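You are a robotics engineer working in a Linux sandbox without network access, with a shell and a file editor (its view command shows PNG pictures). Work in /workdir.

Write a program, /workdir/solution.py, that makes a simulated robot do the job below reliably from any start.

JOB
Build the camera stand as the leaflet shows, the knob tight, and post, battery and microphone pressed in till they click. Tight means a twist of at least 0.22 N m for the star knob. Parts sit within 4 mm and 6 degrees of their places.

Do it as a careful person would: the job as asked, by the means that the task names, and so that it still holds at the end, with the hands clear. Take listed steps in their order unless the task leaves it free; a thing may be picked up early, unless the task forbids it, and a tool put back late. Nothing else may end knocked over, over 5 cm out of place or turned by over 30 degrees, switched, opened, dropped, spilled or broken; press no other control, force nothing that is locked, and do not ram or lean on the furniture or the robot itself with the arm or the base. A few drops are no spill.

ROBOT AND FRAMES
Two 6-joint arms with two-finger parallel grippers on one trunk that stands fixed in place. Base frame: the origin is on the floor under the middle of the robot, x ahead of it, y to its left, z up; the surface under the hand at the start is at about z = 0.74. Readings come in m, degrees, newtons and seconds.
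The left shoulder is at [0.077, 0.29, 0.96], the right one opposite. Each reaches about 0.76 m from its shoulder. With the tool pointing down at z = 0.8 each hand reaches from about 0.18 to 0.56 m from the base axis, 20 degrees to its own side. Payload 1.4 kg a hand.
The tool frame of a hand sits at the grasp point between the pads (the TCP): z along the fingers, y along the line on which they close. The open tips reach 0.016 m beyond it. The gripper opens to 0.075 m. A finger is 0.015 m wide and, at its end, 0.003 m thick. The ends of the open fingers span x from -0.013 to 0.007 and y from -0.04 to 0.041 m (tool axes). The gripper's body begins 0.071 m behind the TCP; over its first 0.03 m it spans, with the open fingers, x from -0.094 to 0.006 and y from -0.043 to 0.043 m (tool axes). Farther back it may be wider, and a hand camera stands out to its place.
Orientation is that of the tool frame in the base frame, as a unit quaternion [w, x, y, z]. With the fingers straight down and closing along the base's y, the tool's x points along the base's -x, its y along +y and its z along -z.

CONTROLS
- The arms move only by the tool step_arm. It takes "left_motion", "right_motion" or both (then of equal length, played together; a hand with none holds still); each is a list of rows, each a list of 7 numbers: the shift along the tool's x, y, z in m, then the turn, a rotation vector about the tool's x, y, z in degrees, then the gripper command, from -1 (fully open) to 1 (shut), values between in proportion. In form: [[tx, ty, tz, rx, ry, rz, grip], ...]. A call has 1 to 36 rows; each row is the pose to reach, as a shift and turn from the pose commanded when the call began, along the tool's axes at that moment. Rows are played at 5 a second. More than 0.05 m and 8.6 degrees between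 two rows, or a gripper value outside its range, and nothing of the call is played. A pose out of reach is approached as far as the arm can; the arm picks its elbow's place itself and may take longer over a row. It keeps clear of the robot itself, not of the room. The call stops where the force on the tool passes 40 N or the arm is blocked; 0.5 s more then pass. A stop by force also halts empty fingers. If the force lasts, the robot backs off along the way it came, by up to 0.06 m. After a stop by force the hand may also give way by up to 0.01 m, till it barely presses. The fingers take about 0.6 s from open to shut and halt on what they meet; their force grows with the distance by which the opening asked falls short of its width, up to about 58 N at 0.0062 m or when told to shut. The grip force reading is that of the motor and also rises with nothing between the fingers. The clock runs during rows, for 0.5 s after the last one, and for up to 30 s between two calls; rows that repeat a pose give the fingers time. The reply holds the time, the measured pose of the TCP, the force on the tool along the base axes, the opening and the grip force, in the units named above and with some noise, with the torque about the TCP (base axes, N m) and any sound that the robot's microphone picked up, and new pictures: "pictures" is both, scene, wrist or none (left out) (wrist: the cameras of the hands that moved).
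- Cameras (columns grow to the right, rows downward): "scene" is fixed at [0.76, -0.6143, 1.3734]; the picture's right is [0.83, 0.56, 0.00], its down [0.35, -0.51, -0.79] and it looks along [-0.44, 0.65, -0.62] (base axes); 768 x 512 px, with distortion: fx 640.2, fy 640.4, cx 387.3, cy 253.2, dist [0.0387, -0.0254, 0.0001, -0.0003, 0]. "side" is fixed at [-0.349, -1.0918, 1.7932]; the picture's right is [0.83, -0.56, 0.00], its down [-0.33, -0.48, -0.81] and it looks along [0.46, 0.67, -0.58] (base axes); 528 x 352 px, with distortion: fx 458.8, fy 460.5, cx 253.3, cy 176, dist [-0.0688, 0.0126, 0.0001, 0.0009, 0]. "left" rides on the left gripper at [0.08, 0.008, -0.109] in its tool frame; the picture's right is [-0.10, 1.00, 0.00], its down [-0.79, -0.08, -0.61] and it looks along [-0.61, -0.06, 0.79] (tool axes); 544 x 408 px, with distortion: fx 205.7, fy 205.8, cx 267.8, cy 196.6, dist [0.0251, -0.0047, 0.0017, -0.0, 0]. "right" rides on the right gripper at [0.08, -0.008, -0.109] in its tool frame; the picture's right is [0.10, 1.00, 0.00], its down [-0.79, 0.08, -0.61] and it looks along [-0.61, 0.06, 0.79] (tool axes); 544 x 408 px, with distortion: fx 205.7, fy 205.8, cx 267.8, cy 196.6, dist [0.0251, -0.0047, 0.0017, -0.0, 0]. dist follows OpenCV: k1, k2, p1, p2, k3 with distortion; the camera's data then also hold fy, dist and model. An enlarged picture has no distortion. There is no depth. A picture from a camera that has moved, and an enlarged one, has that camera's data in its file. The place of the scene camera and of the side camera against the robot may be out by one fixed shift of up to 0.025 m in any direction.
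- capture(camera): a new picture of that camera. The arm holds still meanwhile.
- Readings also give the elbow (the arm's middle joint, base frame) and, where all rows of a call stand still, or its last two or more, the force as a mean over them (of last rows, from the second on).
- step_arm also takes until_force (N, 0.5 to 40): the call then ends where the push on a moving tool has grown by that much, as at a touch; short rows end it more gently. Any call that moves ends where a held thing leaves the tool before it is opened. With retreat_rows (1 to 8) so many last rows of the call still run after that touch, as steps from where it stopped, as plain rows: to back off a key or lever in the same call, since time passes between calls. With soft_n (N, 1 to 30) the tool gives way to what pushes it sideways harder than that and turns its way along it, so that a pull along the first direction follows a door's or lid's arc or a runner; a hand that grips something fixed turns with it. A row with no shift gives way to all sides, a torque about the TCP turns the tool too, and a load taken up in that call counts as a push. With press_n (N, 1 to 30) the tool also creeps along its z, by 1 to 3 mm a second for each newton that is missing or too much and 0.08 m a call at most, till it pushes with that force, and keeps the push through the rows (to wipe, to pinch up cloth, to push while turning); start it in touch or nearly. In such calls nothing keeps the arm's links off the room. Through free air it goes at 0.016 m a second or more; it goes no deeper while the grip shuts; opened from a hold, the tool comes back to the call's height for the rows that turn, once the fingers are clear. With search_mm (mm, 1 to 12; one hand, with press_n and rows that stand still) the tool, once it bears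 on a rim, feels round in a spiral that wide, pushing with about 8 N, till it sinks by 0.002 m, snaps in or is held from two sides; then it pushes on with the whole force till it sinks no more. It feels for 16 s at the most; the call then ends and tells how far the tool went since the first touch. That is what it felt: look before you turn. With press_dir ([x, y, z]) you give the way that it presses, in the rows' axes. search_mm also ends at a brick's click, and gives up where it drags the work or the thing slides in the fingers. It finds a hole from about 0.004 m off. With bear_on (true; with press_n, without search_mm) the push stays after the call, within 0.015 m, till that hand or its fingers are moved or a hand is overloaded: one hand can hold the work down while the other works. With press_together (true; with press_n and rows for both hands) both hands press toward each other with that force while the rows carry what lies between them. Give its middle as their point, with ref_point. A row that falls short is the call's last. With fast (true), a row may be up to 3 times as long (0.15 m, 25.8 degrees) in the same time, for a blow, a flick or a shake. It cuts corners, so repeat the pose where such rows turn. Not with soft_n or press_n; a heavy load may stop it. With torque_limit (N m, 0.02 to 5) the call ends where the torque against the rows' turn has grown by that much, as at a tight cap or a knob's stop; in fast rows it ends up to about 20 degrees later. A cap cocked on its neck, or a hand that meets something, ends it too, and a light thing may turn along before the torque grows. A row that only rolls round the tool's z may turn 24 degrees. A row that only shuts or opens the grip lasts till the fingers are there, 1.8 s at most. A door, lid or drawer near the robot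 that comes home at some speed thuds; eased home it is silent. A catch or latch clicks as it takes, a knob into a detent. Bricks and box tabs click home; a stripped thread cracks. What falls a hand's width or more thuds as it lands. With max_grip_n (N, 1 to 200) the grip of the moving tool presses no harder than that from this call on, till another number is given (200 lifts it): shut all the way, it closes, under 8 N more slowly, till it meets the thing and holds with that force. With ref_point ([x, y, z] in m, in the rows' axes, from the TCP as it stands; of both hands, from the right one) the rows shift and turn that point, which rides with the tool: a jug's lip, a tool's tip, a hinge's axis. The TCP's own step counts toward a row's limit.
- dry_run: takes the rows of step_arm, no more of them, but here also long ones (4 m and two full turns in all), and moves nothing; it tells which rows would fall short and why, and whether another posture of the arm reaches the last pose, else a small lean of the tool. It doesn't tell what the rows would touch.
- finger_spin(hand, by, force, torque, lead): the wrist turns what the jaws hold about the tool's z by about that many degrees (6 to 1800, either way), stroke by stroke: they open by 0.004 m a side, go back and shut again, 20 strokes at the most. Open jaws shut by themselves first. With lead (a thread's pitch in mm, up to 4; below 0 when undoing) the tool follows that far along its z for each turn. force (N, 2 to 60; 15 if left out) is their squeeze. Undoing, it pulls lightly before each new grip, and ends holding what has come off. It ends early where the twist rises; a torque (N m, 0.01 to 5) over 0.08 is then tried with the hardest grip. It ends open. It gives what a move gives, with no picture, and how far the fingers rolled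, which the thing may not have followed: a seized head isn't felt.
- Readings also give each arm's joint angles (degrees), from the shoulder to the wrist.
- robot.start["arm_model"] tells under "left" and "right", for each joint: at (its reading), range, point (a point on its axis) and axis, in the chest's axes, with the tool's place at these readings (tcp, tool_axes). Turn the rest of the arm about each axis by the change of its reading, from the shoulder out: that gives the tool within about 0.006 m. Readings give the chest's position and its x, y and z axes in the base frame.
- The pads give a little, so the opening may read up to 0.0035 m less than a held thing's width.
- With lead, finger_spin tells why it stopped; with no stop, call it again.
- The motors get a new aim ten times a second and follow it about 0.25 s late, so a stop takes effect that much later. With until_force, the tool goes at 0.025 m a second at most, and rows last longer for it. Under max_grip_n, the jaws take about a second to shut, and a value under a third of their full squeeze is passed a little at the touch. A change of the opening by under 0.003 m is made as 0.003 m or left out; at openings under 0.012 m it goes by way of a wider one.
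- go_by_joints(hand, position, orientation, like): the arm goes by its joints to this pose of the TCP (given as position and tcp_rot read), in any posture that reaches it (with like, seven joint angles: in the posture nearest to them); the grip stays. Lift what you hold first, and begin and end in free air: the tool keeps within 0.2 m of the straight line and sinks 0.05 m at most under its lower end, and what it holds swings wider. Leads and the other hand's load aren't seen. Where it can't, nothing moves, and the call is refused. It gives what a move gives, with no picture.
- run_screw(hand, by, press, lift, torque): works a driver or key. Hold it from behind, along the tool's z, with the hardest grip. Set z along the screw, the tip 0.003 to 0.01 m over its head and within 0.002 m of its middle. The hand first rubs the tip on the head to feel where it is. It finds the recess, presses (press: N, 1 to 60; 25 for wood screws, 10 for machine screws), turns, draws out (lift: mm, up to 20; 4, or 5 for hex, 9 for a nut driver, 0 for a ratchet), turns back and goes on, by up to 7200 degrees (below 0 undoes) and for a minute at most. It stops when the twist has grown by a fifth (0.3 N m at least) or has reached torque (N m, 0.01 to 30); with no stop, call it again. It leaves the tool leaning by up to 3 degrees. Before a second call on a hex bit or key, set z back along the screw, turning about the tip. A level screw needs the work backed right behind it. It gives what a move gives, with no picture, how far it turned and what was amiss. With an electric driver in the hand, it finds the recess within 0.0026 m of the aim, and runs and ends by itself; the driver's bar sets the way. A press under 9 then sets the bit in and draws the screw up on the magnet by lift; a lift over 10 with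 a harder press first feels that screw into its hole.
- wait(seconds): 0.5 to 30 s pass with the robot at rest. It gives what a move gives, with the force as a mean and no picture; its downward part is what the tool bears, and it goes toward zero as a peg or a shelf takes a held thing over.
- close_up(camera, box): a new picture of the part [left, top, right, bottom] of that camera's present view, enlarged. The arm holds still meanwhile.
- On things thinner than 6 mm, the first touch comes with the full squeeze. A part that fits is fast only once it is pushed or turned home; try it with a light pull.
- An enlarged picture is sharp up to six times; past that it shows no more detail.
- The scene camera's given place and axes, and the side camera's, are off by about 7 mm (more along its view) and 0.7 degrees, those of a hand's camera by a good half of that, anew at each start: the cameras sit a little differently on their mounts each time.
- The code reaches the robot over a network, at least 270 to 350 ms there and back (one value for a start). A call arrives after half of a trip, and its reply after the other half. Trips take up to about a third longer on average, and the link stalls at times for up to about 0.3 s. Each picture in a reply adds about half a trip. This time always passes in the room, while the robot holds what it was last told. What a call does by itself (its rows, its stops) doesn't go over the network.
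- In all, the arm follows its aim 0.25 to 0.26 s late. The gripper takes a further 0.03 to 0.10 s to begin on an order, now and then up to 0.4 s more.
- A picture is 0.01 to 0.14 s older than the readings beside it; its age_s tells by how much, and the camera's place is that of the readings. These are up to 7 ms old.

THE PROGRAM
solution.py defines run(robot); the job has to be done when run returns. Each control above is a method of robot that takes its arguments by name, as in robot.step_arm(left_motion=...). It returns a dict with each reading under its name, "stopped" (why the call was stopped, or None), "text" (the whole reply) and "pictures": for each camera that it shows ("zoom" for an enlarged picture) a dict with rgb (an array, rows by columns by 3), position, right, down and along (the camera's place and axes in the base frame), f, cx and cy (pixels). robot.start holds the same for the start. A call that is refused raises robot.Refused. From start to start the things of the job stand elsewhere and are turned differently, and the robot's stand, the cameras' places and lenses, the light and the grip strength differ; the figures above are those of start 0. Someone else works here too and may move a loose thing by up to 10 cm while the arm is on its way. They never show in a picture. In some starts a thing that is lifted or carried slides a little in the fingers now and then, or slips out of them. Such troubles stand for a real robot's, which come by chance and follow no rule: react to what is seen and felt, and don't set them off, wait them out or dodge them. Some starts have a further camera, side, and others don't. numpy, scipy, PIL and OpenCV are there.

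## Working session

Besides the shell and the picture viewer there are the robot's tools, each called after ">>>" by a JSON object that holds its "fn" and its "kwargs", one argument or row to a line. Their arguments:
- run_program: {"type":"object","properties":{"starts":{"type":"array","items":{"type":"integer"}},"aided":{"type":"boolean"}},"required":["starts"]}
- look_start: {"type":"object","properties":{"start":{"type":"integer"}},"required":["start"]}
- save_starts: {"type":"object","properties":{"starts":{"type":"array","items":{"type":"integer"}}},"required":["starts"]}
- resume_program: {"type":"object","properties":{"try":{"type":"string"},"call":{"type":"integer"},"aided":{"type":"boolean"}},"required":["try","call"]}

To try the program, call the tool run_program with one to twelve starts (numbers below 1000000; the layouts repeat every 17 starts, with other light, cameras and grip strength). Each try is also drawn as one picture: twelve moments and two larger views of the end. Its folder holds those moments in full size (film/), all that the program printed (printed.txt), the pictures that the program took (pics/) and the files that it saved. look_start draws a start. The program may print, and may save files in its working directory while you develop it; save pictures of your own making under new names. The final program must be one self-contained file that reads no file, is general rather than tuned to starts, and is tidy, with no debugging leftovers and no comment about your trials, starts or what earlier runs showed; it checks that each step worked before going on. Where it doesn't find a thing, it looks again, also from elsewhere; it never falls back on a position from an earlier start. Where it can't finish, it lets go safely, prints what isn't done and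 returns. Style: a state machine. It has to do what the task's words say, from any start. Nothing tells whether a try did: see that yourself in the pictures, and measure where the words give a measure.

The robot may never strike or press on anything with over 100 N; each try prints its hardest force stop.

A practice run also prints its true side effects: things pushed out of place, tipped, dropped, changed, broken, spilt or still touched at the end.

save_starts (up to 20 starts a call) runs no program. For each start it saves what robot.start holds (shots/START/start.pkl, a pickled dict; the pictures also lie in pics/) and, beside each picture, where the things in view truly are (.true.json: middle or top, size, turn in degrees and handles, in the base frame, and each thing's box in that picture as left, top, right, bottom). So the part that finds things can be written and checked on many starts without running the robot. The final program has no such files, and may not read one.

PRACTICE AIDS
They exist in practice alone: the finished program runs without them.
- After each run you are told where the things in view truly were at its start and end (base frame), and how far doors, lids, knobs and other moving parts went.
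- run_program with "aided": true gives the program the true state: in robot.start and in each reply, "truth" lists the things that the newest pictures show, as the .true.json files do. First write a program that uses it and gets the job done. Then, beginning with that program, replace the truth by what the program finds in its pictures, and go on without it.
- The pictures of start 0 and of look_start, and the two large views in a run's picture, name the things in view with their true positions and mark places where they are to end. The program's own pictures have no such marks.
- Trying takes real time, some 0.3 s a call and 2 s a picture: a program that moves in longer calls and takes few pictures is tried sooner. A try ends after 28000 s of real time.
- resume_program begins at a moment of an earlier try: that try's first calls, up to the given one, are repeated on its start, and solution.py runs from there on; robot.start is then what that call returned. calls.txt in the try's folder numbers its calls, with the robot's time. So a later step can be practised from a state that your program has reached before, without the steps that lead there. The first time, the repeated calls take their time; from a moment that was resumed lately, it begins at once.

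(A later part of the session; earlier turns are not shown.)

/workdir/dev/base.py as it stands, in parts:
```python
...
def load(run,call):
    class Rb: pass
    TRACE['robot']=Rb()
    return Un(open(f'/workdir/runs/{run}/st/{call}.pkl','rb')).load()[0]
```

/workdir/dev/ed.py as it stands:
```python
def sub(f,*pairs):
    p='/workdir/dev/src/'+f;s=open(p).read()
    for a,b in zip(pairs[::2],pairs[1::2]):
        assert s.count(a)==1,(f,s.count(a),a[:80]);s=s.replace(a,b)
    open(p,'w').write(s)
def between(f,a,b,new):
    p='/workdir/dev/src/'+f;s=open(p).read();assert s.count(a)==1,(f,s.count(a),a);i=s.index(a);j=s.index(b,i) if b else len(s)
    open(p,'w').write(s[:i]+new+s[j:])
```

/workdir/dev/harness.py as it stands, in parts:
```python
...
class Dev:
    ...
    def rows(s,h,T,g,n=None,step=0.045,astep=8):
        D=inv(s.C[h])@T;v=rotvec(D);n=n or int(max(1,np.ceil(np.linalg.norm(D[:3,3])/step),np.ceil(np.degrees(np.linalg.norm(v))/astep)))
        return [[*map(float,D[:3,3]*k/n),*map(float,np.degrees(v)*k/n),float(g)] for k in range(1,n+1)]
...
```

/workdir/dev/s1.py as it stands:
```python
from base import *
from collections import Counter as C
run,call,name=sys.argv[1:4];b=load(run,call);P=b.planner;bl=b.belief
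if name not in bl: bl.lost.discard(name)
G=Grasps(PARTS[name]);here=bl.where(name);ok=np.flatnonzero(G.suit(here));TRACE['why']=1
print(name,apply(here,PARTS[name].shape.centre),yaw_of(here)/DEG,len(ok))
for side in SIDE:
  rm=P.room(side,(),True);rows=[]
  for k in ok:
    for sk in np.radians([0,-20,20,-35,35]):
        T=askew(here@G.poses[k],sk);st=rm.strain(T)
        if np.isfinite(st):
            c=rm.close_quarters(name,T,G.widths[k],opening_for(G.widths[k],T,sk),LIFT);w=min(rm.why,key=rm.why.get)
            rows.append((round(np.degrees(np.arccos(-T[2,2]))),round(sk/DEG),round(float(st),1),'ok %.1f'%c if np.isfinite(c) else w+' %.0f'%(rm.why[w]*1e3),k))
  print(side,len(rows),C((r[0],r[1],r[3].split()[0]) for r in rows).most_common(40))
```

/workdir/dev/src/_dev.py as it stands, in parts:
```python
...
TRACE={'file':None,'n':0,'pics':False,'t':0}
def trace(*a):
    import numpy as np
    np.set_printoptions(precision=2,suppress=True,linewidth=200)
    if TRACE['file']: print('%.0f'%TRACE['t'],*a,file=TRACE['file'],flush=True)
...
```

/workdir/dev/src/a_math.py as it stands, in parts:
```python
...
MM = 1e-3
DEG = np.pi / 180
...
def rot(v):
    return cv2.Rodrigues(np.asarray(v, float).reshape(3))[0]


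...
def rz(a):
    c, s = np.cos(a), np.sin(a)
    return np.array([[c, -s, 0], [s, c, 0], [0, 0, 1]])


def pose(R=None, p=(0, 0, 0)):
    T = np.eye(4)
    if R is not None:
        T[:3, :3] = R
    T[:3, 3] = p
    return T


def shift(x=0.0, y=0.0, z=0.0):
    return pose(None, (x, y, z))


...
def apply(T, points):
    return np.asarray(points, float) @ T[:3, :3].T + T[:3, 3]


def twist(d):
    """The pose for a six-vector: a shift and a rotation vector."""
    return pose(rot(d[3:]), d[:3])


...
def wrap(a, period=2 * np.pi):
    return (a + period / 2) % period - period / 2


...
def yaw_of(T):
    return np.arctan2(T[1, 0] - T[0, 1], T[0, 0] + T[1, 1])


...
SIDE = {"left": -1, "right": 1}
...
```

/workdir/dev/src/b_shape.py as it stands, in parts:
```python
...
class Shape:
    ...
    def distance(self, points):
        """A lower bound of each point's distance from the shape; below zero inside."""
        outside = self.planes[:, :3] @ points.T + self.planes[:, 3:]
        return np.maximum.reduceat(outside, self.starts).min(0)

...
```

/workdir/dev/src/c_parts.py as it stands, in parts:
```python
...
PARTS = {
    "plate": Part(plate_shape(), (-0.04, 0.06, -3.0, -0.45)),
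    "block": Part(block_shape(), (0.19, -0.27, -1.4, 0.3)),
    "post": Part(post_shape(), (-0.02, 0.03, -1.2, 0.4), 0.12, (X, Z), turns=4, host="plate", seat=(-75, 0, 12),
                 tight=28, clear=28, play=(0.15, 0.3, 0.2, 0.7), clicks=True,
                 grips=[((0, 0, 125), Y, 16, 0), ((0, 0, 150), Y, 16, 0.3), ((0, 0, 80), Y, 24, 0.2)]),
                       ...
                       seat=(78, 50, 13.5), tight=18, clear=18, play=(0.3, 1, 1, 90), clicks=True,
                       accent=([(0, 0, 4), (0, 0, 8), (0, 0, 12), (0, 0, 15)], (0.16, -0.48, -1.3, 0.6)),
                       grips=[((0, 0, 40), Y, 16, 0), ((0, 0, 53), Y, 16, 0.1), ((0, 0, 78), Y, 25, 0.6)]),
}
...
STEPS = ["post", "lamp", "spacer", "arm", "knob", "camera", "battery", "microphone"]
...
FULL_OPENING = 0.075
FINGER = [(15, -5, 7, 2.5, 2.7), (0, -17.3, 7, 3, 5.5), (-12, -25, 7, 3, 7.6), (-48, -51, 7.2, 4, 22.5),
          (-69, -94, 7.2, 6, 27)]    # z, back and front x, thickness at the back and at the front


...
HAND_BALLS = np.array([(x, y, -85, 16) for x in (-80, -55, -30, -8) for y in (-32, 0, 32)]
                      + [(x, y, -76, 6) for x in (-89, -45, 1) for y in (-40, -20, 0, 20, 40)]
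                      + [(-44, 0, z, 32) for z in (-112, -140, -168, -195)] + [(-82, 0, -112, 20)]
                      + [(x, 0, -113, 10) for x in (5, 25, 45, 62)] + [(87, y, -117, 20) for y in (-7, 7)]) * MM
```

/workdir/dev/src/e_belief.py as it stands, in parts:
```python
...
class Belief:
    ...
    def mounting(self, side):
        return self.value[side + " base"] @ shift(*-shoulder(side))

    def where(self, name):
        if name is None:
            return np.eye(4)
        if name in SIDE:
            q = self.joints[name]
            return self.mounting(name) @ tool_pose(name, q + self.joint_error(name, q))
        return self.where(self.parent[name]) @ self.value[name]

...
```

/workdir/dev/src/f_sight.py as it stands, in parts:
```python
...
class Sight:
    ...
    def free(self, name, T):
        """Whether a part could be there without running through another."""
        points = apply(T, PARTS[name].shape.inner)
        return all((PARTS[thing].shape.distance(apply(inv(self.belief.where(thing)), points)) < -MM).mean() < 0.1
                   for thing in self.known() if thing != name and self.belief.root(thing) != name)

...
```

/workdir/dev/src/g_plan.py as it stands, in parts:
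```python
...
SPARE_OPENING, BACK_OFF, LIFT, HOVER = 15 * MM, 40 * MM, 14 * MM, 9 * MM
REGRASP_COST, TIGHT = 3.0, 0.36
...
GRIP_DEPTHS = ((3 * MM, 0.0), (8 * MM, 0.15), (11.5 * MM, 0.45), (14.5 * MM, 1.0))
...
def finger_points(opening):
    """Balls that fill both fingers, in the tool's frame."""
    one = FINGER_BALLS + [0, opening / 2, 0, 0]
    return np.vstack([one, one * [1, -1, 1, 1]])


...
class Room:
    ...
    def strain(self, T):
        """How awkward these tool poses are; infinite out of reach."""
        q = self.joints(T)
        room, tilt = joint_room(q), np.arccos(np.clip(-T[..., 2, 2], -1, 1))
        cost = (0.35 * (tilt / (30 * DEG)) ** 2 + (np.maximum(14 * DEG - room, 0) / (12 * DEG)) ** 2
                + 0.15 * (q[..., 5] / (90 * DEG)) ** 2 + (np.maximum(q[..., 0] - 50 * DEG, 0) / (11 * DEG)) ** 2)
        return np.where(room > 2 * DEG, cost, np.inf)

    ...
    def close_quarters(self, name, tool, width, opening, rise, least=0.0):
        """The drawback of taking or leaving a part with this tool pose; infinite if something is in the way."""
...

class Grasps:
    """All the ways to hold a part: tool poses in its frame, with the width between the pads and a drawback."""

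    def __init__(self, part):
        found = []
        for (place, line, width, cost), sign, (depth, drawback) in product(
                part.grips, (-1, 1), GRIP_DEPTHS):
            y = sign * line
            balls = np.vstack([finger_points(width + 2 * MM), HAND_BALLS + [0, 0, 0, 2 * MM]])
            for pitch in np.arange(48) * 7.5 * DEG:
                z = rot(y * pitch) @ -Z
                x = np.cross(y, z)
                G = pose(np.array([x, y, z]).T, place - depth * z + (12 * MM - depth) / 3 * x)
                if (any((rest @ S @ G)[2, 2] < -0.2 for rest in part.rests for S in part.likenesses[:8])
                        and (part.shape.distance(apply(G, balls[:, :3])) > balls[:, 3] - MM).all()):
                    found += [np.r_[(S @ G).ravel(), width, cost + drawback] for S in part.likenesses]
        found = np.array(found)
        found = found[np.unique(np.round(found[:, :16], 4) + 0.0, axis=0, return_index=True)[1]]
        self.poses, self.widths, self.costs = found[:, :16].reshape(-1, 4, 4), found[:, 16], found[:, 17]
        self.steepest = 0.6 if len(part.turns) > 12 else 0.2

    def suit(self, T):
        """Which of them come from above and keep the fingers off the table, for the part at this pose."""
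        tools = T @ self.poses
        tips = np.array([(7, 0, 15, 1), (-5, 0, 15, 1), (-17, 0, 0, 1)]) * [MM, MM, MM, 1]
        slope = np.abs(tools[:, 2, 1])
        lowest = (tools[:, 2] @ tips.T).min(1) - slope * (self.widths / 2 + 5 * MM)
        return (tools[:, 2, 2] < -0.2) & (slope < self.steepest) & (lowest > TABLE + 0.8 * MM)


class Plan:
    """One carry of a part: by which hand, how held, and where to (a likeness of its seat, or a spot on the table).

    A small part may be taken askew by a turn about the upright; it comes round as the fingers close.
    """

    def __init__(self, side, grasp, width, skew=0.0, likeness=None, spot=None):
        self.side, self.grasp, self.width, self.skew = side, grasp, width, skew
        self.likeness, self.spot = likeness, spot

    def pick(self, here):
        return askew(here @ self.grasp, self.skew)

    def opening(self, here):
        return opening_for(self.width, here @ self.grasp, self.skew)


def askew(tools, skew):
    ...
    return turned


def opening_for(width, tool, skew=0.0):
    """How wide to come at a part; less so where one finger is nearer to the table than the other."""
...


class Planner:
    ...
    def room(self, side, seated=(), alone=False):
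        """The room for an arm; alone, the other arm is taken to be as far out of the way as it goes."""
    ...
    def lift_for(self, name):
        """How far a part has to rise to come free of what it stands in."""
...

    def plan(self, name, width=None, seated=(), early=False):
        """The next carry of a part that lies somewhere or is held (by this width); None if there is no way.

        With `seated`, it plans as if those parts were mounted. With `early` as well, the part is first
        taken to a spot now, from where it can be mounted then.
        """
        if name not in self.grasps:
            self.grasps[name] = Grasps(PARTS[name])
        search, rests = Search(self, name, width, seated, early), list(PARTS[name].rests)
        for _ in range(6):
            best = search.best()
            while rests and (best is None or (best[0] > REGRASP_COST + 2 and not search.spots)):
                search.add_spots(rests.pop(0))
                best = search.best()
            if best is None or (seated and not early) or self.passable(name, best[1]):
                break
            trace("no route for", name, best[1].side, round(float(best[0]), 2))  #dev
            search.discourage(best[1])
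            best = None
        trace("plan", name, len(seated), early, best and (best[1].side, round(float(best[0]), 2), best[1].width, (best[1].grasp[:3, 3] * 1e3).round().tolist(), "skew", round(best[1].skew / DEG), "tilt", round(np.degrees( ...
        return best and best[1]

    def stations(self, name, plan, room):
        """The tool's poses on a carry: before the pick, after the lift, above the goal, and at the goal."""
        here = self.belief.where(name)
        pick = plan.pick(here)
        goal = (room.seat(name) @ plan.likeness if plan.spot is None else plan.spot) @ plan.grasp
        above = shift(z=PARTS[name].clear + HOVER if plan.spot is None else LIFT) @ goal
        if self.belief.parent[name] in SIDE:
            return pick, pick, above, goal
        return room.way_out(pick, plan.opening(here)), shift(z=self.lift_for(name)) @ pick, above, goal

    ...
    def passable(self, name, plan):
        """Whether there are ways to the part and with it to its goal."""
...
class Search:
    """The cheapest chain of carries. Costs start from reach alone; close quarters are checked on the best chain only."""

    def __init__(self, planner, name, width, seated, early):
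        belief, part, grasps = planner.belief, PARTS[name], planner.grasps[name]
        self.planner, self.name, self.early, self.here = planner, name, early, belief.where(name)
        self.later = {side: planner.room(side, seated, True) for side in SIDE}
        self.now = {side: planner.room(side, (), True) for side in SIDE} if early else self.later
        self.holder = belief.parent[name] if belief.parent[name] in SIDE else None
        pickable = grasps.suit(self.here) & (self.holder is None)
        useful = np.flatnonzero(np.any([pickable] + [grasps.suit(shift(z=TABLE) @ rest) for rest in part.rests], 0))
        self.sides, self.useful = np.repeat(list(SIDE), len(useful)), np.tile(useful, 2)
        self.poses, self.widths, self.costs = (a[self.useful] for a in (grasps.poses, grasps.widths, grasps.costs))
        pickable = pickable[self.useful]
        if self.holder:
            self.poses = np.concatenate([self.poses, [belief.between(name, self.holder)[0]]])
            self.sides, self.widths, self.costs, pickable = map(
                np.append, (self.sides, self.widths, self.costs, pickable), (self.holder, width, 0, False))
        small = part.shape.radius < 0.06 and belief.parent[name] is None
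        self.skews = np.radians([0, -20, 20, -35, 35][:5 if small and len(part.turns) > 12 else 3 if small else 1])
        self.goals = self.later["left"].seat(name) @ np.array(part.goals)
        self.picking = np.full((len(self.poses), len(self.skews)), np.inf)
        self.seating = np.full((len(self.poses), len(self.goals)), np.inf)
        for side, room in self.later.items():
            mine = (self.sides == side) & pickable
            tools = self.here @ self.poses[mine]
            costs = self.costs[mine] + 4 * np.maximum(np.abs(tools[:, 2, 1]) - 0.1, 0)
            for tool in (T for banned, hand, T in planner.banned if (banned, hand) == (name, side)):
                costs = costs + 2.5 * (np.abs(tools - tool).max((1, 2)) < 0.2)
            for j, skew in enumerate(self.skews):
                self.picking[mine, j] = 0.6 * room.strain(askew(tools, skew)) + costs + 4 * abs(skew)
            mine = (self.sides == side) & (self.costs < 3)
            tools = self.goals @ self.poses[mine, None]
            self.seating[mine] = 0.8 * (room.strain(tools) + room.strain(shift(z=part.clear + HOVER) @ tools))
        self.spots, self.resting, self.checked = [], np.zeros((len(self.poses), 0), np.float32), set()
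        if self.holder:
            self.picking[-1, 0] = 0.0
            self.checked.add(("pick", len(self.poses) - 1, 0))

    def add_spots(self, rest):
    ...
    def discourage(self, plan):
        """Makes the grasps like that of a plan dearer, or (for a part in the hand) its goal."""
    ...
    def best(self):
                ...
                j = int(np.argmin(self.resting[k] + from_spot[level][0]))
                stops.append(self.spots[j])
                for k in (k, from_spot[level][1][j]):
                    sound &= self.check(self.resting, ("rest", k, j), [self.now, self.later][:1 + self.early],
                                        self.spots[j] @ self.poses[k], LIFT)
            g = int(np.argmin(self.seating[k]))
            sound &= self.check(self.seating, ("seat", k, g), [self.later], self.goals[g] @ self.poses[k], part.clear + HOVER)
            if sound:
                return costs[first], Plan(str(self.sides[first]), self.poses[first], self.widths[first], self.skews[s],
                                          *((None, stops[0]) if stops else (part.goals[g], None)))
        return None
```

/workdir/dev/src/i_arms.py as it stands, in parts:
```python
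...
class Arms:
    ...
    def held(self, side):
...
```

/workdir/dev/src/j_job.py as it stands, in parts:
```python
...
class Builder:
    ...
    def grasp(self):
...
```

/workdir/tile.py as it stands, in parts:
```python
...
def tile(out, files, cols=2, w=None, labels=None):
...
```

```bash
cd /workdir/dev; sed -n '/def settle/,/def wiggle/p' src_bak2/h_hands.py; grep -h 'push\|home\|sunk' ../runs/014_start5/log.txt | cut -c1-120
```

```text
    def settle(self, side, T, run_up, pace=0.06):
        """Comes to a pose from a run-up, so that friction acts the same way each time and can be learnt."""
        self.line(side, run_up, 0.3, dwell=1, learn=0)
        self.line(side, T, pace, dwell=3, learn=0.8)

    def sink(self, side, T, lead, step=2 * MM):
        """Goes straight down to a pose, the aim leading the joints by a fixed amount."""
        height = self.belief.where(side)[2, 3] - T[2, 3]
        heights = np.linspace(height, 0, int(abs(height) / step) + 2)[1:]
        aims = [self.joints(side, shift(z=z) @ T) + lead for z in heights]
        self.play(side, self.bridge(side, aims[0]) + aims + aims[-1:] * 3)

    def wiggle(self, side, point, least, most):
88 sunk [-0.37  0.05 21.38] [-0.76  0.17 -1.21]
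90 home [-0.5   0.57  2.06] [ 1.32 -0.84  1.86]
92 push 7 [-0.37 -0.39  1.05] [-0.15  0.06  0.04] [ 0.83 -0.13  4.92]
94 push 12 [-0.59 -1.68  0.09] [-0.35  0.08  0.13] [0.69 0.05 9.13]
96 push 16 [-1.43 -2.74 -0.96] [-0.49  0.21  0.16] [-0.34 -0.28 13.47]
98 push 20 [-2.12 -3.91 -2.99] [-0.76  0.42  0.16] [ 0.37 -0.42 16.44]
153 sunk [ 0.6   0.58 65.81] [-0.58  0.42  0.64]
167 home [1.03 1.02 4.2 ] [-0.06 -0.03  0.29]
220 sunk [-2.23  2.12 44.83] [-0.02 -0.72  4.9 ]
238 home [-0.82  1.09 -0.99] [ 0.3  -0.21  2.36]
295 sunk [ 0.79  0.23 10.51] [ 2.66 -0.27 -0.03]
297 home [0.76 0.29 0.45] [ 2.97 -0.35  0.93]
348 sunk [0.46 0.49 6.83] [ 2.88 -0.97  1.86]
702 sunk [-0.36 -0.68 10.96] [ 2.68  1.17 -0.68]
706 home [0.55 0.23 2.64] [ 0.8  -0.65  0.59]
751 sunk [0.47 0.66 3.14] [2.49 2.76 2.  ]
755 push 7 [0.19 0.22 0.37] [-0.13  0.04 -0.02] [0.64 0.17 5.04]
757 push 12 [-0.02 -1.91 -1.53] [-0.42 -0.18  0.19] [-0.18 -0.09 10.87]
759 push 16 [-0.08 -3.26 -3.04] [-0.53 -0.24  0.4 ] [-0.84 -1.09 13.88]
761 push 20 [-0.39 -4.41 -5.68] [-0.81 -0.49  0.43] [ 0.24 -0.08 17.77]
862 sunk [ 0.43 -0.79 12.76] [-1.29 -0.17  0.21]
864 home [ 0.09 -0.29  0.93] [-2.54 -0.07  1.39]
866 push 7 [ 1.75 -0.87 -1.96] [-0.37 -0.75  0.22] [0.44 0.32 5.73]
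868 push 12 [ 3.04 -0.97 -3.78] [-0.4  -1.29  0.35] [-1.13  0.08 11.04]
870 push 16 [ 3.68 -0.69 -6.22] [-0.57 -1.64  0.42] [ 0.53  0.89 14.82]
```

```bash
cd /workdir/dev; python3 - <<'E'
from ed import *
sub('c_parts.py','''FINGER = [(15, -5, 7, 2.5, 2.7), (0, -17.3, 7, 3, 5.5), (-12, -25, 7, 3, 7.6), (-48, -51, 7.2, 4, 22.5),
          (-69, -94, 7.2, 6, 27)]    # z, back and front x, thickness at the back and at the front
''','''# A finger's sections: z, back and front x, thickness at the back and at the front.
FINGER = [(15, -6, 7, 2.5, 2.7), (0, -17.3, 7, 3, 5.5), (-12, -25, 7, 3, 7.6), (-48, -56, 7.2, 4, 22.5),
          (-69, -94, 7.2, 6, 27)]
''',
'''                      + [(x, y, -76, 6) for x in (-89, -45, 1) for y in (-40, -20, 0, 20, 40)]
''','''                      + [(x, y, z, 6) for x, z in ((-89, -58), (-75, -58), (-89, -76), (-45, -76), (1, -76))
                         for y in (-40, -20, 0, 20, 40)]
''',
'''grips=[((0, 0, 40), Y, 16, 0), ((0, 0, 53), Y, 16, 0.1)''','''grips=[((0, 0, 40), Y, 16, 0), ((0, 0, 48), Y, 16, 0.1)''',
'''(0.16, -0.48, -1.3, 0.6)''','''(0.22, -0.57, -1.9, 0.6)''')
E
ls ../runs/014_start8/st | tr '\n' ' '; grep -n 'MISHAP\|== \| plan ' ../runs/014_start8/log.txt | cut -c1-150 | sed -n 1,200p | awk 'NR<400' | tail -75
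```

```text
130.pkl 149.pkl 153.pkl 165.pkl 175.pkl 187.pkl 191.pkl 195.pkl 201.pkl 225.pkl 247.pkl 264.pkl 268.pkl 274.pkl 292.pkl 294.pkl 300.pkl 318.pkl 336.pkl 354.pkl 372.pkl 374.pkl 380.pkl 398.pkl 416.pkl 438.pkl 456.pkl 458.pkl 464.pkl 480.pkl 496.pkl 498.pkl 500.pkl 502.pkl 504.pkl 506.pkl 508.pkl 510.pkl 512.pkl 514.pkl 516.pkl 739:444 == align lamp call 300
759:452 == insert lamp call 310
774:479 == align lamp call 318
794:486 == insert lamp call 328
809:513 == align lamp call 336
829:521 == insert lamp call 346
844:548 == align lamp call 354
864:556 == insert lamp call 364
879:583 !! MISHAP the lamp does not go in
880:583 == recover lamp call 372
882:586 == carry lamp call 374
888:586 plan lamp 0 False ('right', 0.35, np.float64(0.018000000000000002), [133.0, -28.0, 24.0], 'skew', 0, 'tilt', 8, None)
893:592 == align lamp call 380
913:600 == insert lamp call 390
928:627 == align lamp call 398
948:635 == insert lamp call 408
963:663 == align lamp call 416
988:674 == insert lamp call 430
1003:702 == align lamp call 438
1023:709 == insert lamp call 448
1039:736 !! MISHAP the lamp does not go in
1040:736 == recover lamp call 456
1042:739 == carry lamp call 458
1049:739 plan lamp 0 False ('right', 0.52, np.float64(0.018000000000000002), [133.0, -27.0, 25.0], 'skew', 0, 'tilt', 10, None)
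1054:745 == align lamp call 464
1070:751 == insert lamp call 472
1086:778 == align lamp call 480
1103:784 == insert lamp call 488
1110:803 == release lamp call 491
1120:808 == next_step lamp call 496
1121:808 == look_ahead spacer call 496
1122:808 == choose spacer call 496
1123:808 plan spacer 0 False None
1124:808 !! MISHAP no way to take the spacer
1125:808 == recover spacer call 496
1127:815 == next_step spacer call 498
1128:815 == search spacer call 498
1134:815 == next_step spacer call 500
1135:815 == look_ahead spacer call 500
1136:815 == choose spacer call 500
1137:815 plan spacer 0 False None
1138:815 !! MISHAP no way to take the spacer
1139:815 == recover spacer call 500
1141:822 == next_step spacer call 502
1142:822 == search spacer call 502
1148:822 == next_step spacer call 504
1149:822 == look_ahead spacer call 504
1150:822 == choose spacer call 504
1151:822 plan spacer 0 False None
1152:822 !! MISHAP no way to take the spacer
1153:822 == recover spacer call 504
1155:827 == next_step spacer call 506
1156:827 == search spacer call 506
1162:827 == next_step spacer call 508
1163:827 == look_ahead spacer call 508
1164:827 == choose spacer call 508
1165:827 plan spacer 0 False None
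1166:827 !! MISHAP no way to take the spacer
1167:827 == recover spacer call 508
1169:833 == next_step spacer call 510
1170:833 == search spacer call 510
1176:833 == next_step spacer call 512
1177:833 == look_ahead spacer call 512
1178:833 == choose spacer call 512
1179:833 plan spacer 0 False None
1180:833 !! MISHAP no way to take the spacer
1181:833 == recover spacer call 512
1183:840 == next_step spacer call 514
1184:840 == search spacer call 514
1190:840 == next_step spacer call 516
1191:840 == look_ahead spacer call 516
1192:840 == choose spacer call 516
1193:840 plan spacer 0 False None
1194:840 !! MISHAP no way to take the spacer
1195:840 == give_up spacer call 516
```

```bash
cd /workdir/dev; python3 s1.py 014_start8 498 spacer
```

```text
spacer [0.66 0.06 0.75] 36.93477258417472 810
left 226 [((75, -20, 'table'), 20), ((75, -35, 'table'), 10), ((75, 0, 'table'), 10), ((75, 20, 'table'), 10), ((75, 35, 'table'), 10), ((53, -35, 'plate'), 9), ((68, -35, 'table'), 9), ((67, 0, 'table'), 9), ((67, 20, 'table'), 9), ((67, 35, 'table'), 9), ((60, 0, 'table'), 9), ((52, 0, 'block'), 9), ((52, 20, 'block'), 9), ((52, 35, 'block'), 9), ((45, 20, 'block'), 9), ((45, 35, 'block'), 9), ((53, -20, 'plate'), 8), ((60, -20, 'post'), 8), ((67, -20, 'table'), 8), ((60, 20, 'block'), 8), ((68, -20, 'table'), 7), ((45, -35, 'plate'), 6), ((60, -35, 'table'), 6), ((60, 35, 'block'), 5), ((60, 35, 'table'), 4), ((60, -35, 'plate'), 3), ((68, -20, 'post'), 2), ((60, -20, 'plate'), 1), ((60, 20, 'table'), 1)]
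right 149 [((75, 0, 'table'), 10), ((75, -20, 'table'), 10), ((75, 20, 'table'), 10), ((75, -35, 'table'), 10), ((75, 35, 'table'), 10), ((53, 0, 'plate'), 9), ((53, -20, 'plate'), 9), ((60, -20, 'post'), 9), ((60, -35, 'post'), 9), ((68, 0, 'table'), 9), ((68, 20, 'table'), 9), ((68, -35, 'table'), 9), ((68, 35, 'table'), 9), ((60, 20, 'table'), 7), ((68, -20, 'table'), 7), ((60, 0, 'plate'), 6), ((60, 0, 'table'), 3), ((60, 20, 'plate'), 2), ((68, -20, 'post'), 2)]
```

```bash
cd /workdir/dev; grep -n 'A finger' src/c_parts.py; grep -n 'belief \| plan \|MISHAP' ../runs/014_start8/log.txt | cut -c1-330 | head -32
```

```text
190:# A finger's sections: z, back and front x, thickness at the back and at the front.
398:153 belief plate [492.0, -60.0, 760.0] -96 block [589.0, 143.0, 757.0] -77 post [622.0, 150.0, 838.0] -78 lamp [657.0, -120.0, 750.0] -97 spacer [662.0, 61.0, 754.0] 37 arm [354.0, 10.0, 750.0] -85 knob [343.0, 237.0, 753.0] -6 camera [422.0, -329.0, 780.0] 7 battery [353.0, -151.0, 750.0] 164 microphone MISSING
401:153 plan lamp 1 False ('right', 9.61, np.float64(0.018000000000000002), [132.0, -29.0, 20.0], 'skew', 0, 'tilt', 15, [0.64, -0.19])
402:153 plan spacer 2 False None
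404:153 plan spacer 2 True None
407:153 plan arm 3 False ('right', 1.96, np.float64(0.03), [7.0, 0.0, 24.0], 'skew', 0, 'tilt', 37, None)
408:153 plan knob 4 False ('left', 0.94, np.float64(0.0385), [-5.0, 0.0, 26.0], 'skew', 0, 'tilt', 30, None)
409:153 plan camera 5 False ('right', 1.21, np.float64(0.046), [1.0, -0.0, 63.0], 'skew', 0, 'tilt', 15, None)
410:153 plan battery 6 False ('right', 1.54, np.float64(0.042), [0.0, 5.0, 29.0], 'skew', 0, 'tilt', 22, None)
413:153 plan post 0 False ('left', 1.24, np.float64(0.016), [-0.0, -4.0, 126.0], 'skew', 0, 'tilt', 38, None)
445:199 plan post 0 False ('left', 0.88, np.float64(0.016), [-0.0, -4.0, 126.0], 'skew', 0, 'tilt', 36, None)
495:238 belief plate [493.0, -60.0, 760.0] -96 block [587.0, 144.0, 757.0] -77 post [502.0, 15.0, 843.0] -96 lamp [658.0, -121.0, 750.0] -97 spacer [664.0, 61.0, 754.0] 37 arm [355.0, 10.0, 750.0] -85 knob [345.0, 238.0, 753.0] -6 camera [423.0, -329.0, 780.0] 7 battery [354.0, -150.0, 750.0] 164 microphone MISSING
500:238 plan lamp 0 False ('right', 9.62, np.float64(0.018000000000000002), [132.0, -29.0, 20.0], 'skew', 0, 'tilt', 15, [0.64, -0.19])
525:262 plan lamp 0 False ('right', 0.39, np.float64(0.018000000000000002), [133.0, -27.0, 21.0], 'skew', 0, 'tilt', 15, None)
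547:268 plan lamp 0 False ('right', 0.31, np.float64(0.018000000000000002), [133.0, -28.0, 20.0], 'skew', 0, 'tilt', 16, None)
685:392 plan lamp 0 False ('right', 0.33, np.float64(0.018000000000000002), [133.0, -27.0, 24.0], 'skew', 0, 'tilt', 10, None)
725:436 !! MISHAP the lamp does not go in
734:439 plan lamp 0 False ('right', 0.34, np.float64(0.018000000000000002), [133.0, -27.0, 24.0], 'skew', 0, 'tilt', 9, None)
879:583 !! MISHAP the lamp does not go in
888:586 plan lamp 0 False ('right', 0.35, np.float64(0.018000000000000002), [133.0, -28.0, 24.0], 'skew', 0, 'tilt', 8, None)
1039:736 !! MISHAP the lamp does not go in
1049:739 plan lamp 0 False ('right', 0.52, np.float64(0.018000000000000002), [133.0, -27.0, 25.0], 'skew', 0, 'tilt', 10, None)
1119:808 belief plate [491.0, -58.0, 760.0] -96 block [584.0, 146.0, 757.0] -77 post [499.0, 17.0, 843.0] -96 lamp [492.0, -52.0, 863.0] -96 spacer [661.0, 64.0, 754.0] 37 arm [353.0, 11.0, 750.0] -85 knob [342.0, 238.0, 753.0] -6 camera [421.0, -327.0, 780.0] 7 battery [352.0, -149.0, 750.0] 164 microphone MISSING
1123:808 plan spacer 0 False None
1124:808 !! MISHAP no way to take the spacer
1137:815 plan spacer 0 False None
1138:815 !! MISHAP no way to take the spacer
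1151:822 plan spacer 0 False None
1152:822 !! MISHAP no way to take the spacer
1165:827 plan spacer 0 False None
1166:827 !! MISHAP no way to take the spacer
1179:833 plan spacer 0 False None
1180:833 !! MISHAP no way to take the spacer
```

View /workdir/runs/014_start8/film.png

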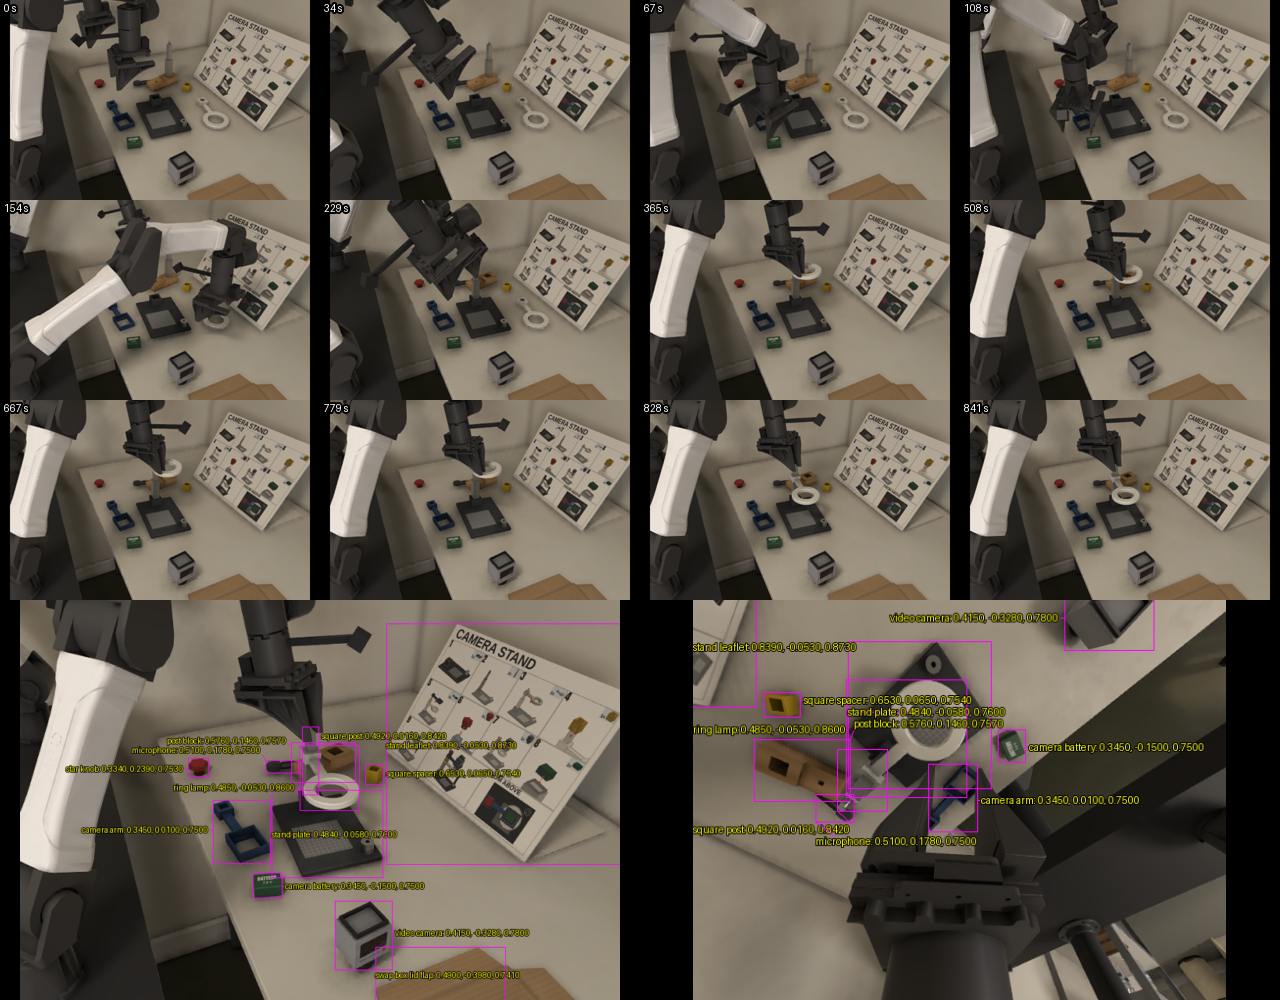

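```bash
cd /workdir/dev; python3 - <<'E'
from ed import *
sub('c_parts.py','[(87, y, -117, 20) for y in (-7, 7)]','[(87, y, -117, 17) for y in (-9, 9)]')
E
cat > s2.py <<'E'
from base import *
from collections import Counter as C
run,call,name=sys.argv[1:4];b=load(run,call);P=b.planner;bl=b.belief
if name not in bl: bl.lost.discard(name)
print(bl.mounting('left')[:3,3],bl.mounting('right')[:3,3])
here=bl.where(name);c=apply(here,PARTS[name].shape.centre);TRACE['why']=1;d=np.random.default_rng(0)
for side in SIDE:
  rm=P.room(side,(),True);N=200000;rows=[];why=C()
  hd=d.uniform(-np.pi,np.pi,N);tl=d.uniform(-1.2,1.3,N);ro=d.uniform(-.6,.6,N);dx=d.uniform(-8,10,N);dz=d.uniform(0,16,N);up=d.uniform(-4,10,N)
  R=(Rotation.from_euler('ZY',np.c_[hd,-tl])*Rotation.from_matrix(np.diag([-1.,1,-1]))*Rotation.from_euler('z',ro)).as_matrix()
  T=np.tile(np.eye(4),(N,1,1));T[:,:3,:3]=R;T[:,:3,3]=c+up[:,None]*MM*Z+R[:,:,0]*dx[:,None]*MM-R[:,:,2]*dz[:,None]*MM
  st=rm.strain(T);ok=np.flatnonzero(np.isfinite(st))[:2500]
  for k in ok:
    cq=rm.close_quarters(name,T[k],.028,.05,LIFT)
    if np.isfinite(cq): rows.append([wrap(yaw_of(pose(rz(np.arctan2(T[k][1,1],T[k][0,1]))))-yaw_of(here),np.pi/2)/DEG,hd[k]/DEG,tl[k]/DEG,np.arcsin(T[k][2,1])/DEG,dx[k],dz[k],up[k],st[k],cq])
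    else: why[min(rm.why,key=rm.why.get)]+=1
  print(side,np.isfinite(st).sum(),len(rows),why)
  if rows: print(np.array(sorted(rows,key=lambda r:abs(r[0])+abs(r[3])))[:12].round(1))
E
python3 s2.py 014_start8 498 spacer;  python3 s2.py 014_start8 149 spacer
```

```text
[-0.01  0.01  0.  ] [ 0.03 -0.    0.  ]
left 11094 91 Counter({'table': 1218, 'block': 640, 'post': 287, 'plate': 191, 'lamp': 43, 'slope': 30})
[[ 13.4 -42.   45.3  -2.4  -6.1  11.2   7.6   1.6   0.2]
 [  0.8 -31.4  42.2  17.9   9.1  15.9   8.7   0.8   0. ]
 [ -1.6 -31.7  39.6  17.9   1.1   8.7   5.9   1.6   0.1]
 [ -5.8 -43.3  44.4  14.7   9.4  14.3   7.3   0.9   0.5]
 [ 18.3 -31.4  43.4   3.1   8.2   9.8   8.9   0.9   0.6]
 [  6.1 -27.7  40.8  15.9  -4.2  12.6   4.8   1.4   0. ]
 [  2.  -27.7  43.3  20.5  -2.2   5.5   7.3   1.    0.1]
 [  1.8 -29.5  46.4  21.3   2.6  12.    5.4   0.9   0.7]
 [ 20.8 -28.8  44.9   3.5  -5.7  13.4   8.6   1.    0. ]
 [ 22.7 -27.9  44.8   2.4  -2.4   8.8   6.9   1.    0.5]
 [-16.4 -62.4  52.5   9.1   4.8  14.7   1.    1.5   0.4]
 [ 19.3 -40.8  42.9  -6.5   7.3   8.1   8.5   1.7   0.6]]
right 6750 22 Counter({'table': 1326, 'post': 562, 'plate': 497, 'lamp': 85, 'block': 8})
[[  6.6  43.2  51.7  -0.4  -6.5  12.2   2.8   1.6   0.7]
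 [ 11.1  49.5  51.2   1.9  -4.5  14.9   6.8   2.    0.1]
 [ 11.   45.3  50.9  -3.3  -1.9  13.5   5.3   1.6   0.5]
 [ 25.2  55.1  52.4  -9.1  -5.1  13.5   8.5   1.8   0.3]
 [ 23.1  46.9  48.6 -14.5   9.5  16.    5.8   1.3   0.3]
 [ 26.9  52.1  55.5 -16.5  -5.3   3.9   6.2   1.4   0.6]
 [ 26.   47.   54.8 -21.3   2.3   5.6   8.7   1.2   0.6]
 [ 31.4  50.3  49.9 -20.1  -2.4  13.5   6.9   1.4   0.5]
 [ 35.6  60.3  53.8 -16.2  -4.8  12.3   7.1   1.6   0. ]
 [ 38.5  65.3  58.3 -15.9  -5.9  14.4   5.6   1.6   0.2]
 [ 35.3  55.5  50.9 -19.4   0.8   9.6   6.3   1.6   0. ]
 [ 31.9  52.7  58.6 -24.4  -4.6  14.5   9.1   1.4   0.6]]
[-0.  0.  0.] [ 0.02 -0.   -0.  ]
left 11352 129 Counter({'table': 1402, 'block': 596, 'plate': 338, 'slope': 34, 'reach': 1})
[[-11.4 -65.2  53.9  -0.7   7.7  14.9   9.5   2.    0.2]
 [  8.8 -39.8  42.6   4.3   2.9   6.9   6.5   1.5   0.5]
 [ -8.6 -57.   48.    5.4  -2.5  12.5   9.6   1.7   0.6]
 [ 13.6 -42.   45.3  -2.4  -6.1  11.2   7.6   1.4   0.1]
 [ -1.8 -41.2  51.3  16.7   5.6  14.7   3.7   1.    0.7]
 [  1.  -31.4  42.2  17.9   9.1  15.9   8.7   0.7   0. ]
 [ -1.4 -31.7  39.6  17.9   1.1   8.7   5.9   1.4   0.1]
 [ -5.6 -43.3  44.4  14.7   9.4  14.3   7.3   0.8   0.3]
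 [ 18.8 -36.5  42.4  -1.9  -1.6  12.    9.6   1.6   0. ]
 [ -8.7 -50.5  47.8  12.3  -1.8  13.3   9.3   1.    0.6]
 [ 18.5 -31.4  43.4   3.1   8.2   9.8   8.9   0.9   0.6]
 [  6.3 -27.7  40.8  15.9  -4.2  12.6   4.8   1.3   0. ]]
right 6987 42 Counter({'table': 1585, 'plate': 806, 'block': 33, 'lamp': 28, 'post': 6})
[[  1.5  37.2  49.1  -1.2  -4.9  14.8   9.5   1.8   0.6]
 [  6.8  43.2  51.7  -0.4  -6.5  12.2   2.8   1.6   0.6]
 [  3.4  44.   50.9   4.7  -7.7  12.3   6.5   2.    0. ]
 [ 11.3  49.5  51.2   1.9  -4.5  14.9   6.8   1.8   0. ]
 [  4.5  33.2  50.4  -9.6  -5.1   9.2   5.2   1.7   0.3]
 [ 11.2  45.3  50.9  -3.3  -1.9  13.5   5.3   1.5   0.4]
 [ 15.8  41.9  49.8 -12.4   5.4  13.1   7.6   1.2   0.4]
 [ 16.4  39.6  47.1 -14.1   8.7  13.2   5.3   1.4   0.2]
 [ 19.1  43.1  49.  -14.2  -4.1  14.8   6.8   1.5   0. ]
 [ 11.6  29.7  51.4 -21.8   4.6  13.8   7.9   1.1   0.2]
 [ 25.4  55.1  52.4  -9.1  -5.1  13.5   8.5   1.7   0.2]
 [ 20.3  43.4  51.6 -16.6  -7.7  11.4   1.2   1.3   0.6]]
```

```bash
cd /workdir/dev; python3 - <<'E'
from ed import *
between('g_plan.py','class Grasps:','    def suit(self, T):','''class Grasps:
    """All the ways to hold a part: tool poses in its frame, with the width between the pads and a drawback."""

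    PAD = np.array([(x, 0, z) for x in range(-6, 7, 3) for z in range(0, 16, 3)]) * MM

    def __init__(self, part):
        self.part, found = part, []
        for (place, line, width, cost), sign, (depth, drawback) in product(part.grips, (-1, 1), GRIP_DEPTHS):
            y = sign * line
            for pitch in np.arange(48) * 7.5 * DEG:
                z = rot(y * pitch) @ -Z
                x = np.cross(y, z)
                G = pose(np.array([x, y, z]).T, place - depth * z + (12 * MM - depth) / 3 * x)
                if (any((rest @ S @ G)[2, 2] < -0.2 for rest in part.rests for S in part.likenesses[:8])
                        and self.fits(G, width)):
                    found += [np.r_[(S @ G).ravel(), width, cost + drawback] for S in part.likenesses]
        found = np.array(found)
        found = found[np.unique(np.round(found[:, :16], 4) + 0.0, axis=0, return_index=True)[1]]
        self.poses, self.widths, self.costs = found[:, :16].reshape(-1, 4, 4), found[:, 16], found[:, 17]
        self.steepest = 0.6 if len(part.turns) > 12 else 0.2

    def fits(self, G, width):
        """Whether the hand has room round the part itself."""
        balls = np.vstack([finger_points(width + 2 * MM), HAND_BALLS + [0, 0, 0, 2 * MM]])
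        return (self.part.shape.distance(apply(G, balls[:, :3])) > balls[:, 3] - MM).all()

    def purchase(self, G, width):
        """The share of the pads that bears on the part."""
        pads = (apply(G, self.PAD + sign * (width / 2 - 1.5 * MM) * Y) for sign in (-1, 1))
        return min((self.part.shape.distance(pad) < 0).mean() for pad in pads)

    def add(self, G, width, cost):
        self.poses = np.concatenate([self.poses, [G]])
        self.widths, self.costs = np.append(self.widths, width), np.append(self.costs, cost)

''')
between('g_plan.py','class Plan:','    def pick(self, here):','''class Plan:
    """One carry of a part: by which hand, how held, and where to (a likeness of its seat, or a spot on the table).

    A small part may be taken askew by a turn about the upright; it comes round as the fingers close.
    """

    def __init__(self, side, grasp, width, cost, skew, likeness, spot):
        self.side, self.grasp, self.width, self.cost, self.skew = side, grasp, width, cost, skew
        self.likeness, self.spot = likeness, spot

''')
between('g_plan.py','    def plan(self, name, width=None','    def stations(self','''    def plan(self, name, held=None, seated=(), early=False):
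        """The next carry of a part that lies somewhere or is held (as by that plan); None if there is no way.

        With `seated`, it plans as if those parts were mounted. With `early` as well, the part is first
        taken to a spot now, from where it can be mounted then.
        """
        if name not in self.grasps:
            self.grasps[name] = Grasps(PARTS[name])
        plan = self.cheapest(name, held, seated, early)
        if plan is None and held is None and early == bool(seated) and self.improvise(name):
            plan = self.cheapest(name, held, seated, early)
        return plan

    def cheapest(self, name, held, seated, early):
        search, rests = Search(self, name, held, seated, early), list(PARTS[name].rests)
        for _ in range(6):
            best = search.best()
            while rests and (best is None or (best[0] > REGRASP_COST + 2 and not search.spots)):
                search.add_spots(rests.pop(0))
                best = search.best()
            if best is None or (seated and not early) or self.passable(name, best[1]):
                break
            trace("no route for", name, best[1].side, round(float(best[0]), 2))  #dev
            search.discourage(best[1])
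            best = None
        trace("plan", name, len(seated), early, best and (best[1].side, round(float(best[0]), 2), round(float(best[1].width), 4), (best[1].grasp[:3, 3] * 1e3).round().tolist(), "skew", round(best[1].skew / DEG), "tilt", round(np.degrees(np.arccos(-(search.here @ best[1].grasp)[2, 2]))), None if best[1].spot is None else best[1].spot[:2, 3].round(2).tolist()))  #dev
        return best and best[1]

    def skews(self, name):
        """The turns by which a part may be taken askew; it has to be small and to lie free."""
        part = PARTS[name]
        if part.shape.radius > 0.06 or self.belief.parent[name] is not None:
            return np.zeros(1)
        return np.radians([0, -10, 10, -20, 20] + [-35, 35] * (len(part.turns) > 12))

    def improvise(self, name):
        """Adds grasps, drawn at random near the usual ones, that reach a hemmed-in part; True if there are any."""
        grasps, here, added = self.grasps[name], self.belief.where(name), 0
        dice, usual = np.random.default_rng(len(grasps.poses)), np.flatnonzero(grasps.suit(here))
        rooms = [self.room(side, (), True) for side in SIDE]
        for k in dice.choice(usual, 12000 * bool(len(usual))):
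            room, skew, width = rooms[dice.integers(2)], dice.choice(self.skews(name)), grasps.widths[k]
            G = grasps.poses[k] @ twist(dice.uniform([-9 * MM, 0, -9 * MM, 0, -4 * DEG, 0], [9 * MM, 0, 0, 0, 4 * DEG, 0]))
            tool, opening = askew(here @ G, skew), opening_for(width, here @ G, skew)
            if added < 25 and np.isfinite(room.strain(tool)):
                loss = 1 - grasps.purchase(G, width) / max(grasps.purchase(grasps.poses[k], width), 0.2)
                if (loss < 0.4 and np.isfinite(room.close_quarters(name, tool, width, opening, self.lift_for(name)))
                        and grasps.fits(G, width)):
                    grasps.add(G, width, grasps.costs[k] + 0.5 + 2 * max(loss, 0))
                    added += 1
        trace("improvised", name, added)  #dev
        return added > 0

''')
sub('g_plan.py','def __init__(self, planner, name, width, seated, early):','def __init__(self, planner, name, held, seated, early):',
'''(self.holder, width, 0, False))
        small = part.shape.radius < 0.06 and belief.parent[name] is None
        self.skews = np.radians([0, -20, 20, -35, 35][:5 if small and len(part.turns) > 12 else 3 if small else 1])
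''','''(held.side, held.width, held.cost, False))
        self.skews = planner.skews(name)
''',
'''            mine = (self.sides == side) & (self.costs < 3)
            tools = self.goals @ self.poses[mine, None]
            self.seating[mine] = 0.8 * (room.strain(tools) + room.strain(shift(z=part.clear + HOVER) @ tools))
''','''            mine = self.sides == side
            tools = self.goals @ self.poses[mine, None]
            self.seating[mine] = (0.8 * (room.strain(tools) + room.strain(shift(z=part.clear + HOVER) @ tools))
                                  + 4 * REGRASP_COST * (self.costs[mine, None] >= 3))
''',
'''Plan(str(self.sides[first]), self.poses[first], self.widths[first], self.skews[s],
                                          *((None, stops[0]) if stops else (part.goals[g], None)))''',
'''Plan(str(self.sides[first]), self.poses[first], self.widths[first],
                                          self.costs[first], self.skews[s],
                                          *((None, stops[0]) if stops else (part.goals[g], None)))''')
E
cat > s3.py <<'E'
from base import *
run,call,name=sys.argv[1:4];b=load(run,call);P=b.planner;bl=b.belief;TRACE['file']=sys.stdout
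if name not in bl: bl.lost.discard(name)
t=time.time();P.plan(name,None,STEPS[:STEPS.index(name)] if len(sys.argv)>4 else (),len(sys.argv)>4);print(time.time()-t)
E
python3 s3.py 014_start8 498 spacer | cut -c1-200;  python3 s3.py 014_start8 130 spacer e | cut -c1-200
```

```text
0   carry True k=1 [655.  71. 784.] block 11 table 14 [489.  17. 972.] post 10 plate 50
0 plan spacer 0 False ('left', 4.7, 0.028, [0.0, 10.0, 30.0], 'skew', 10, 'tilt', 45, None)
1.2425363063812256
0 plan spacer 2 True None
0 improvised spacer 4
0   carry True k=1 [653.  54. 783.] table 14 plate 16 [457. 219. 783.] table 14 plate 19
0 plan spacer 2 True ('right', 8.48, 0.028, [-11.0, 0.0, 29.0], 'skew', 10, 'tilt', 50, [0.46, 0.23])
13.219514846801758
```

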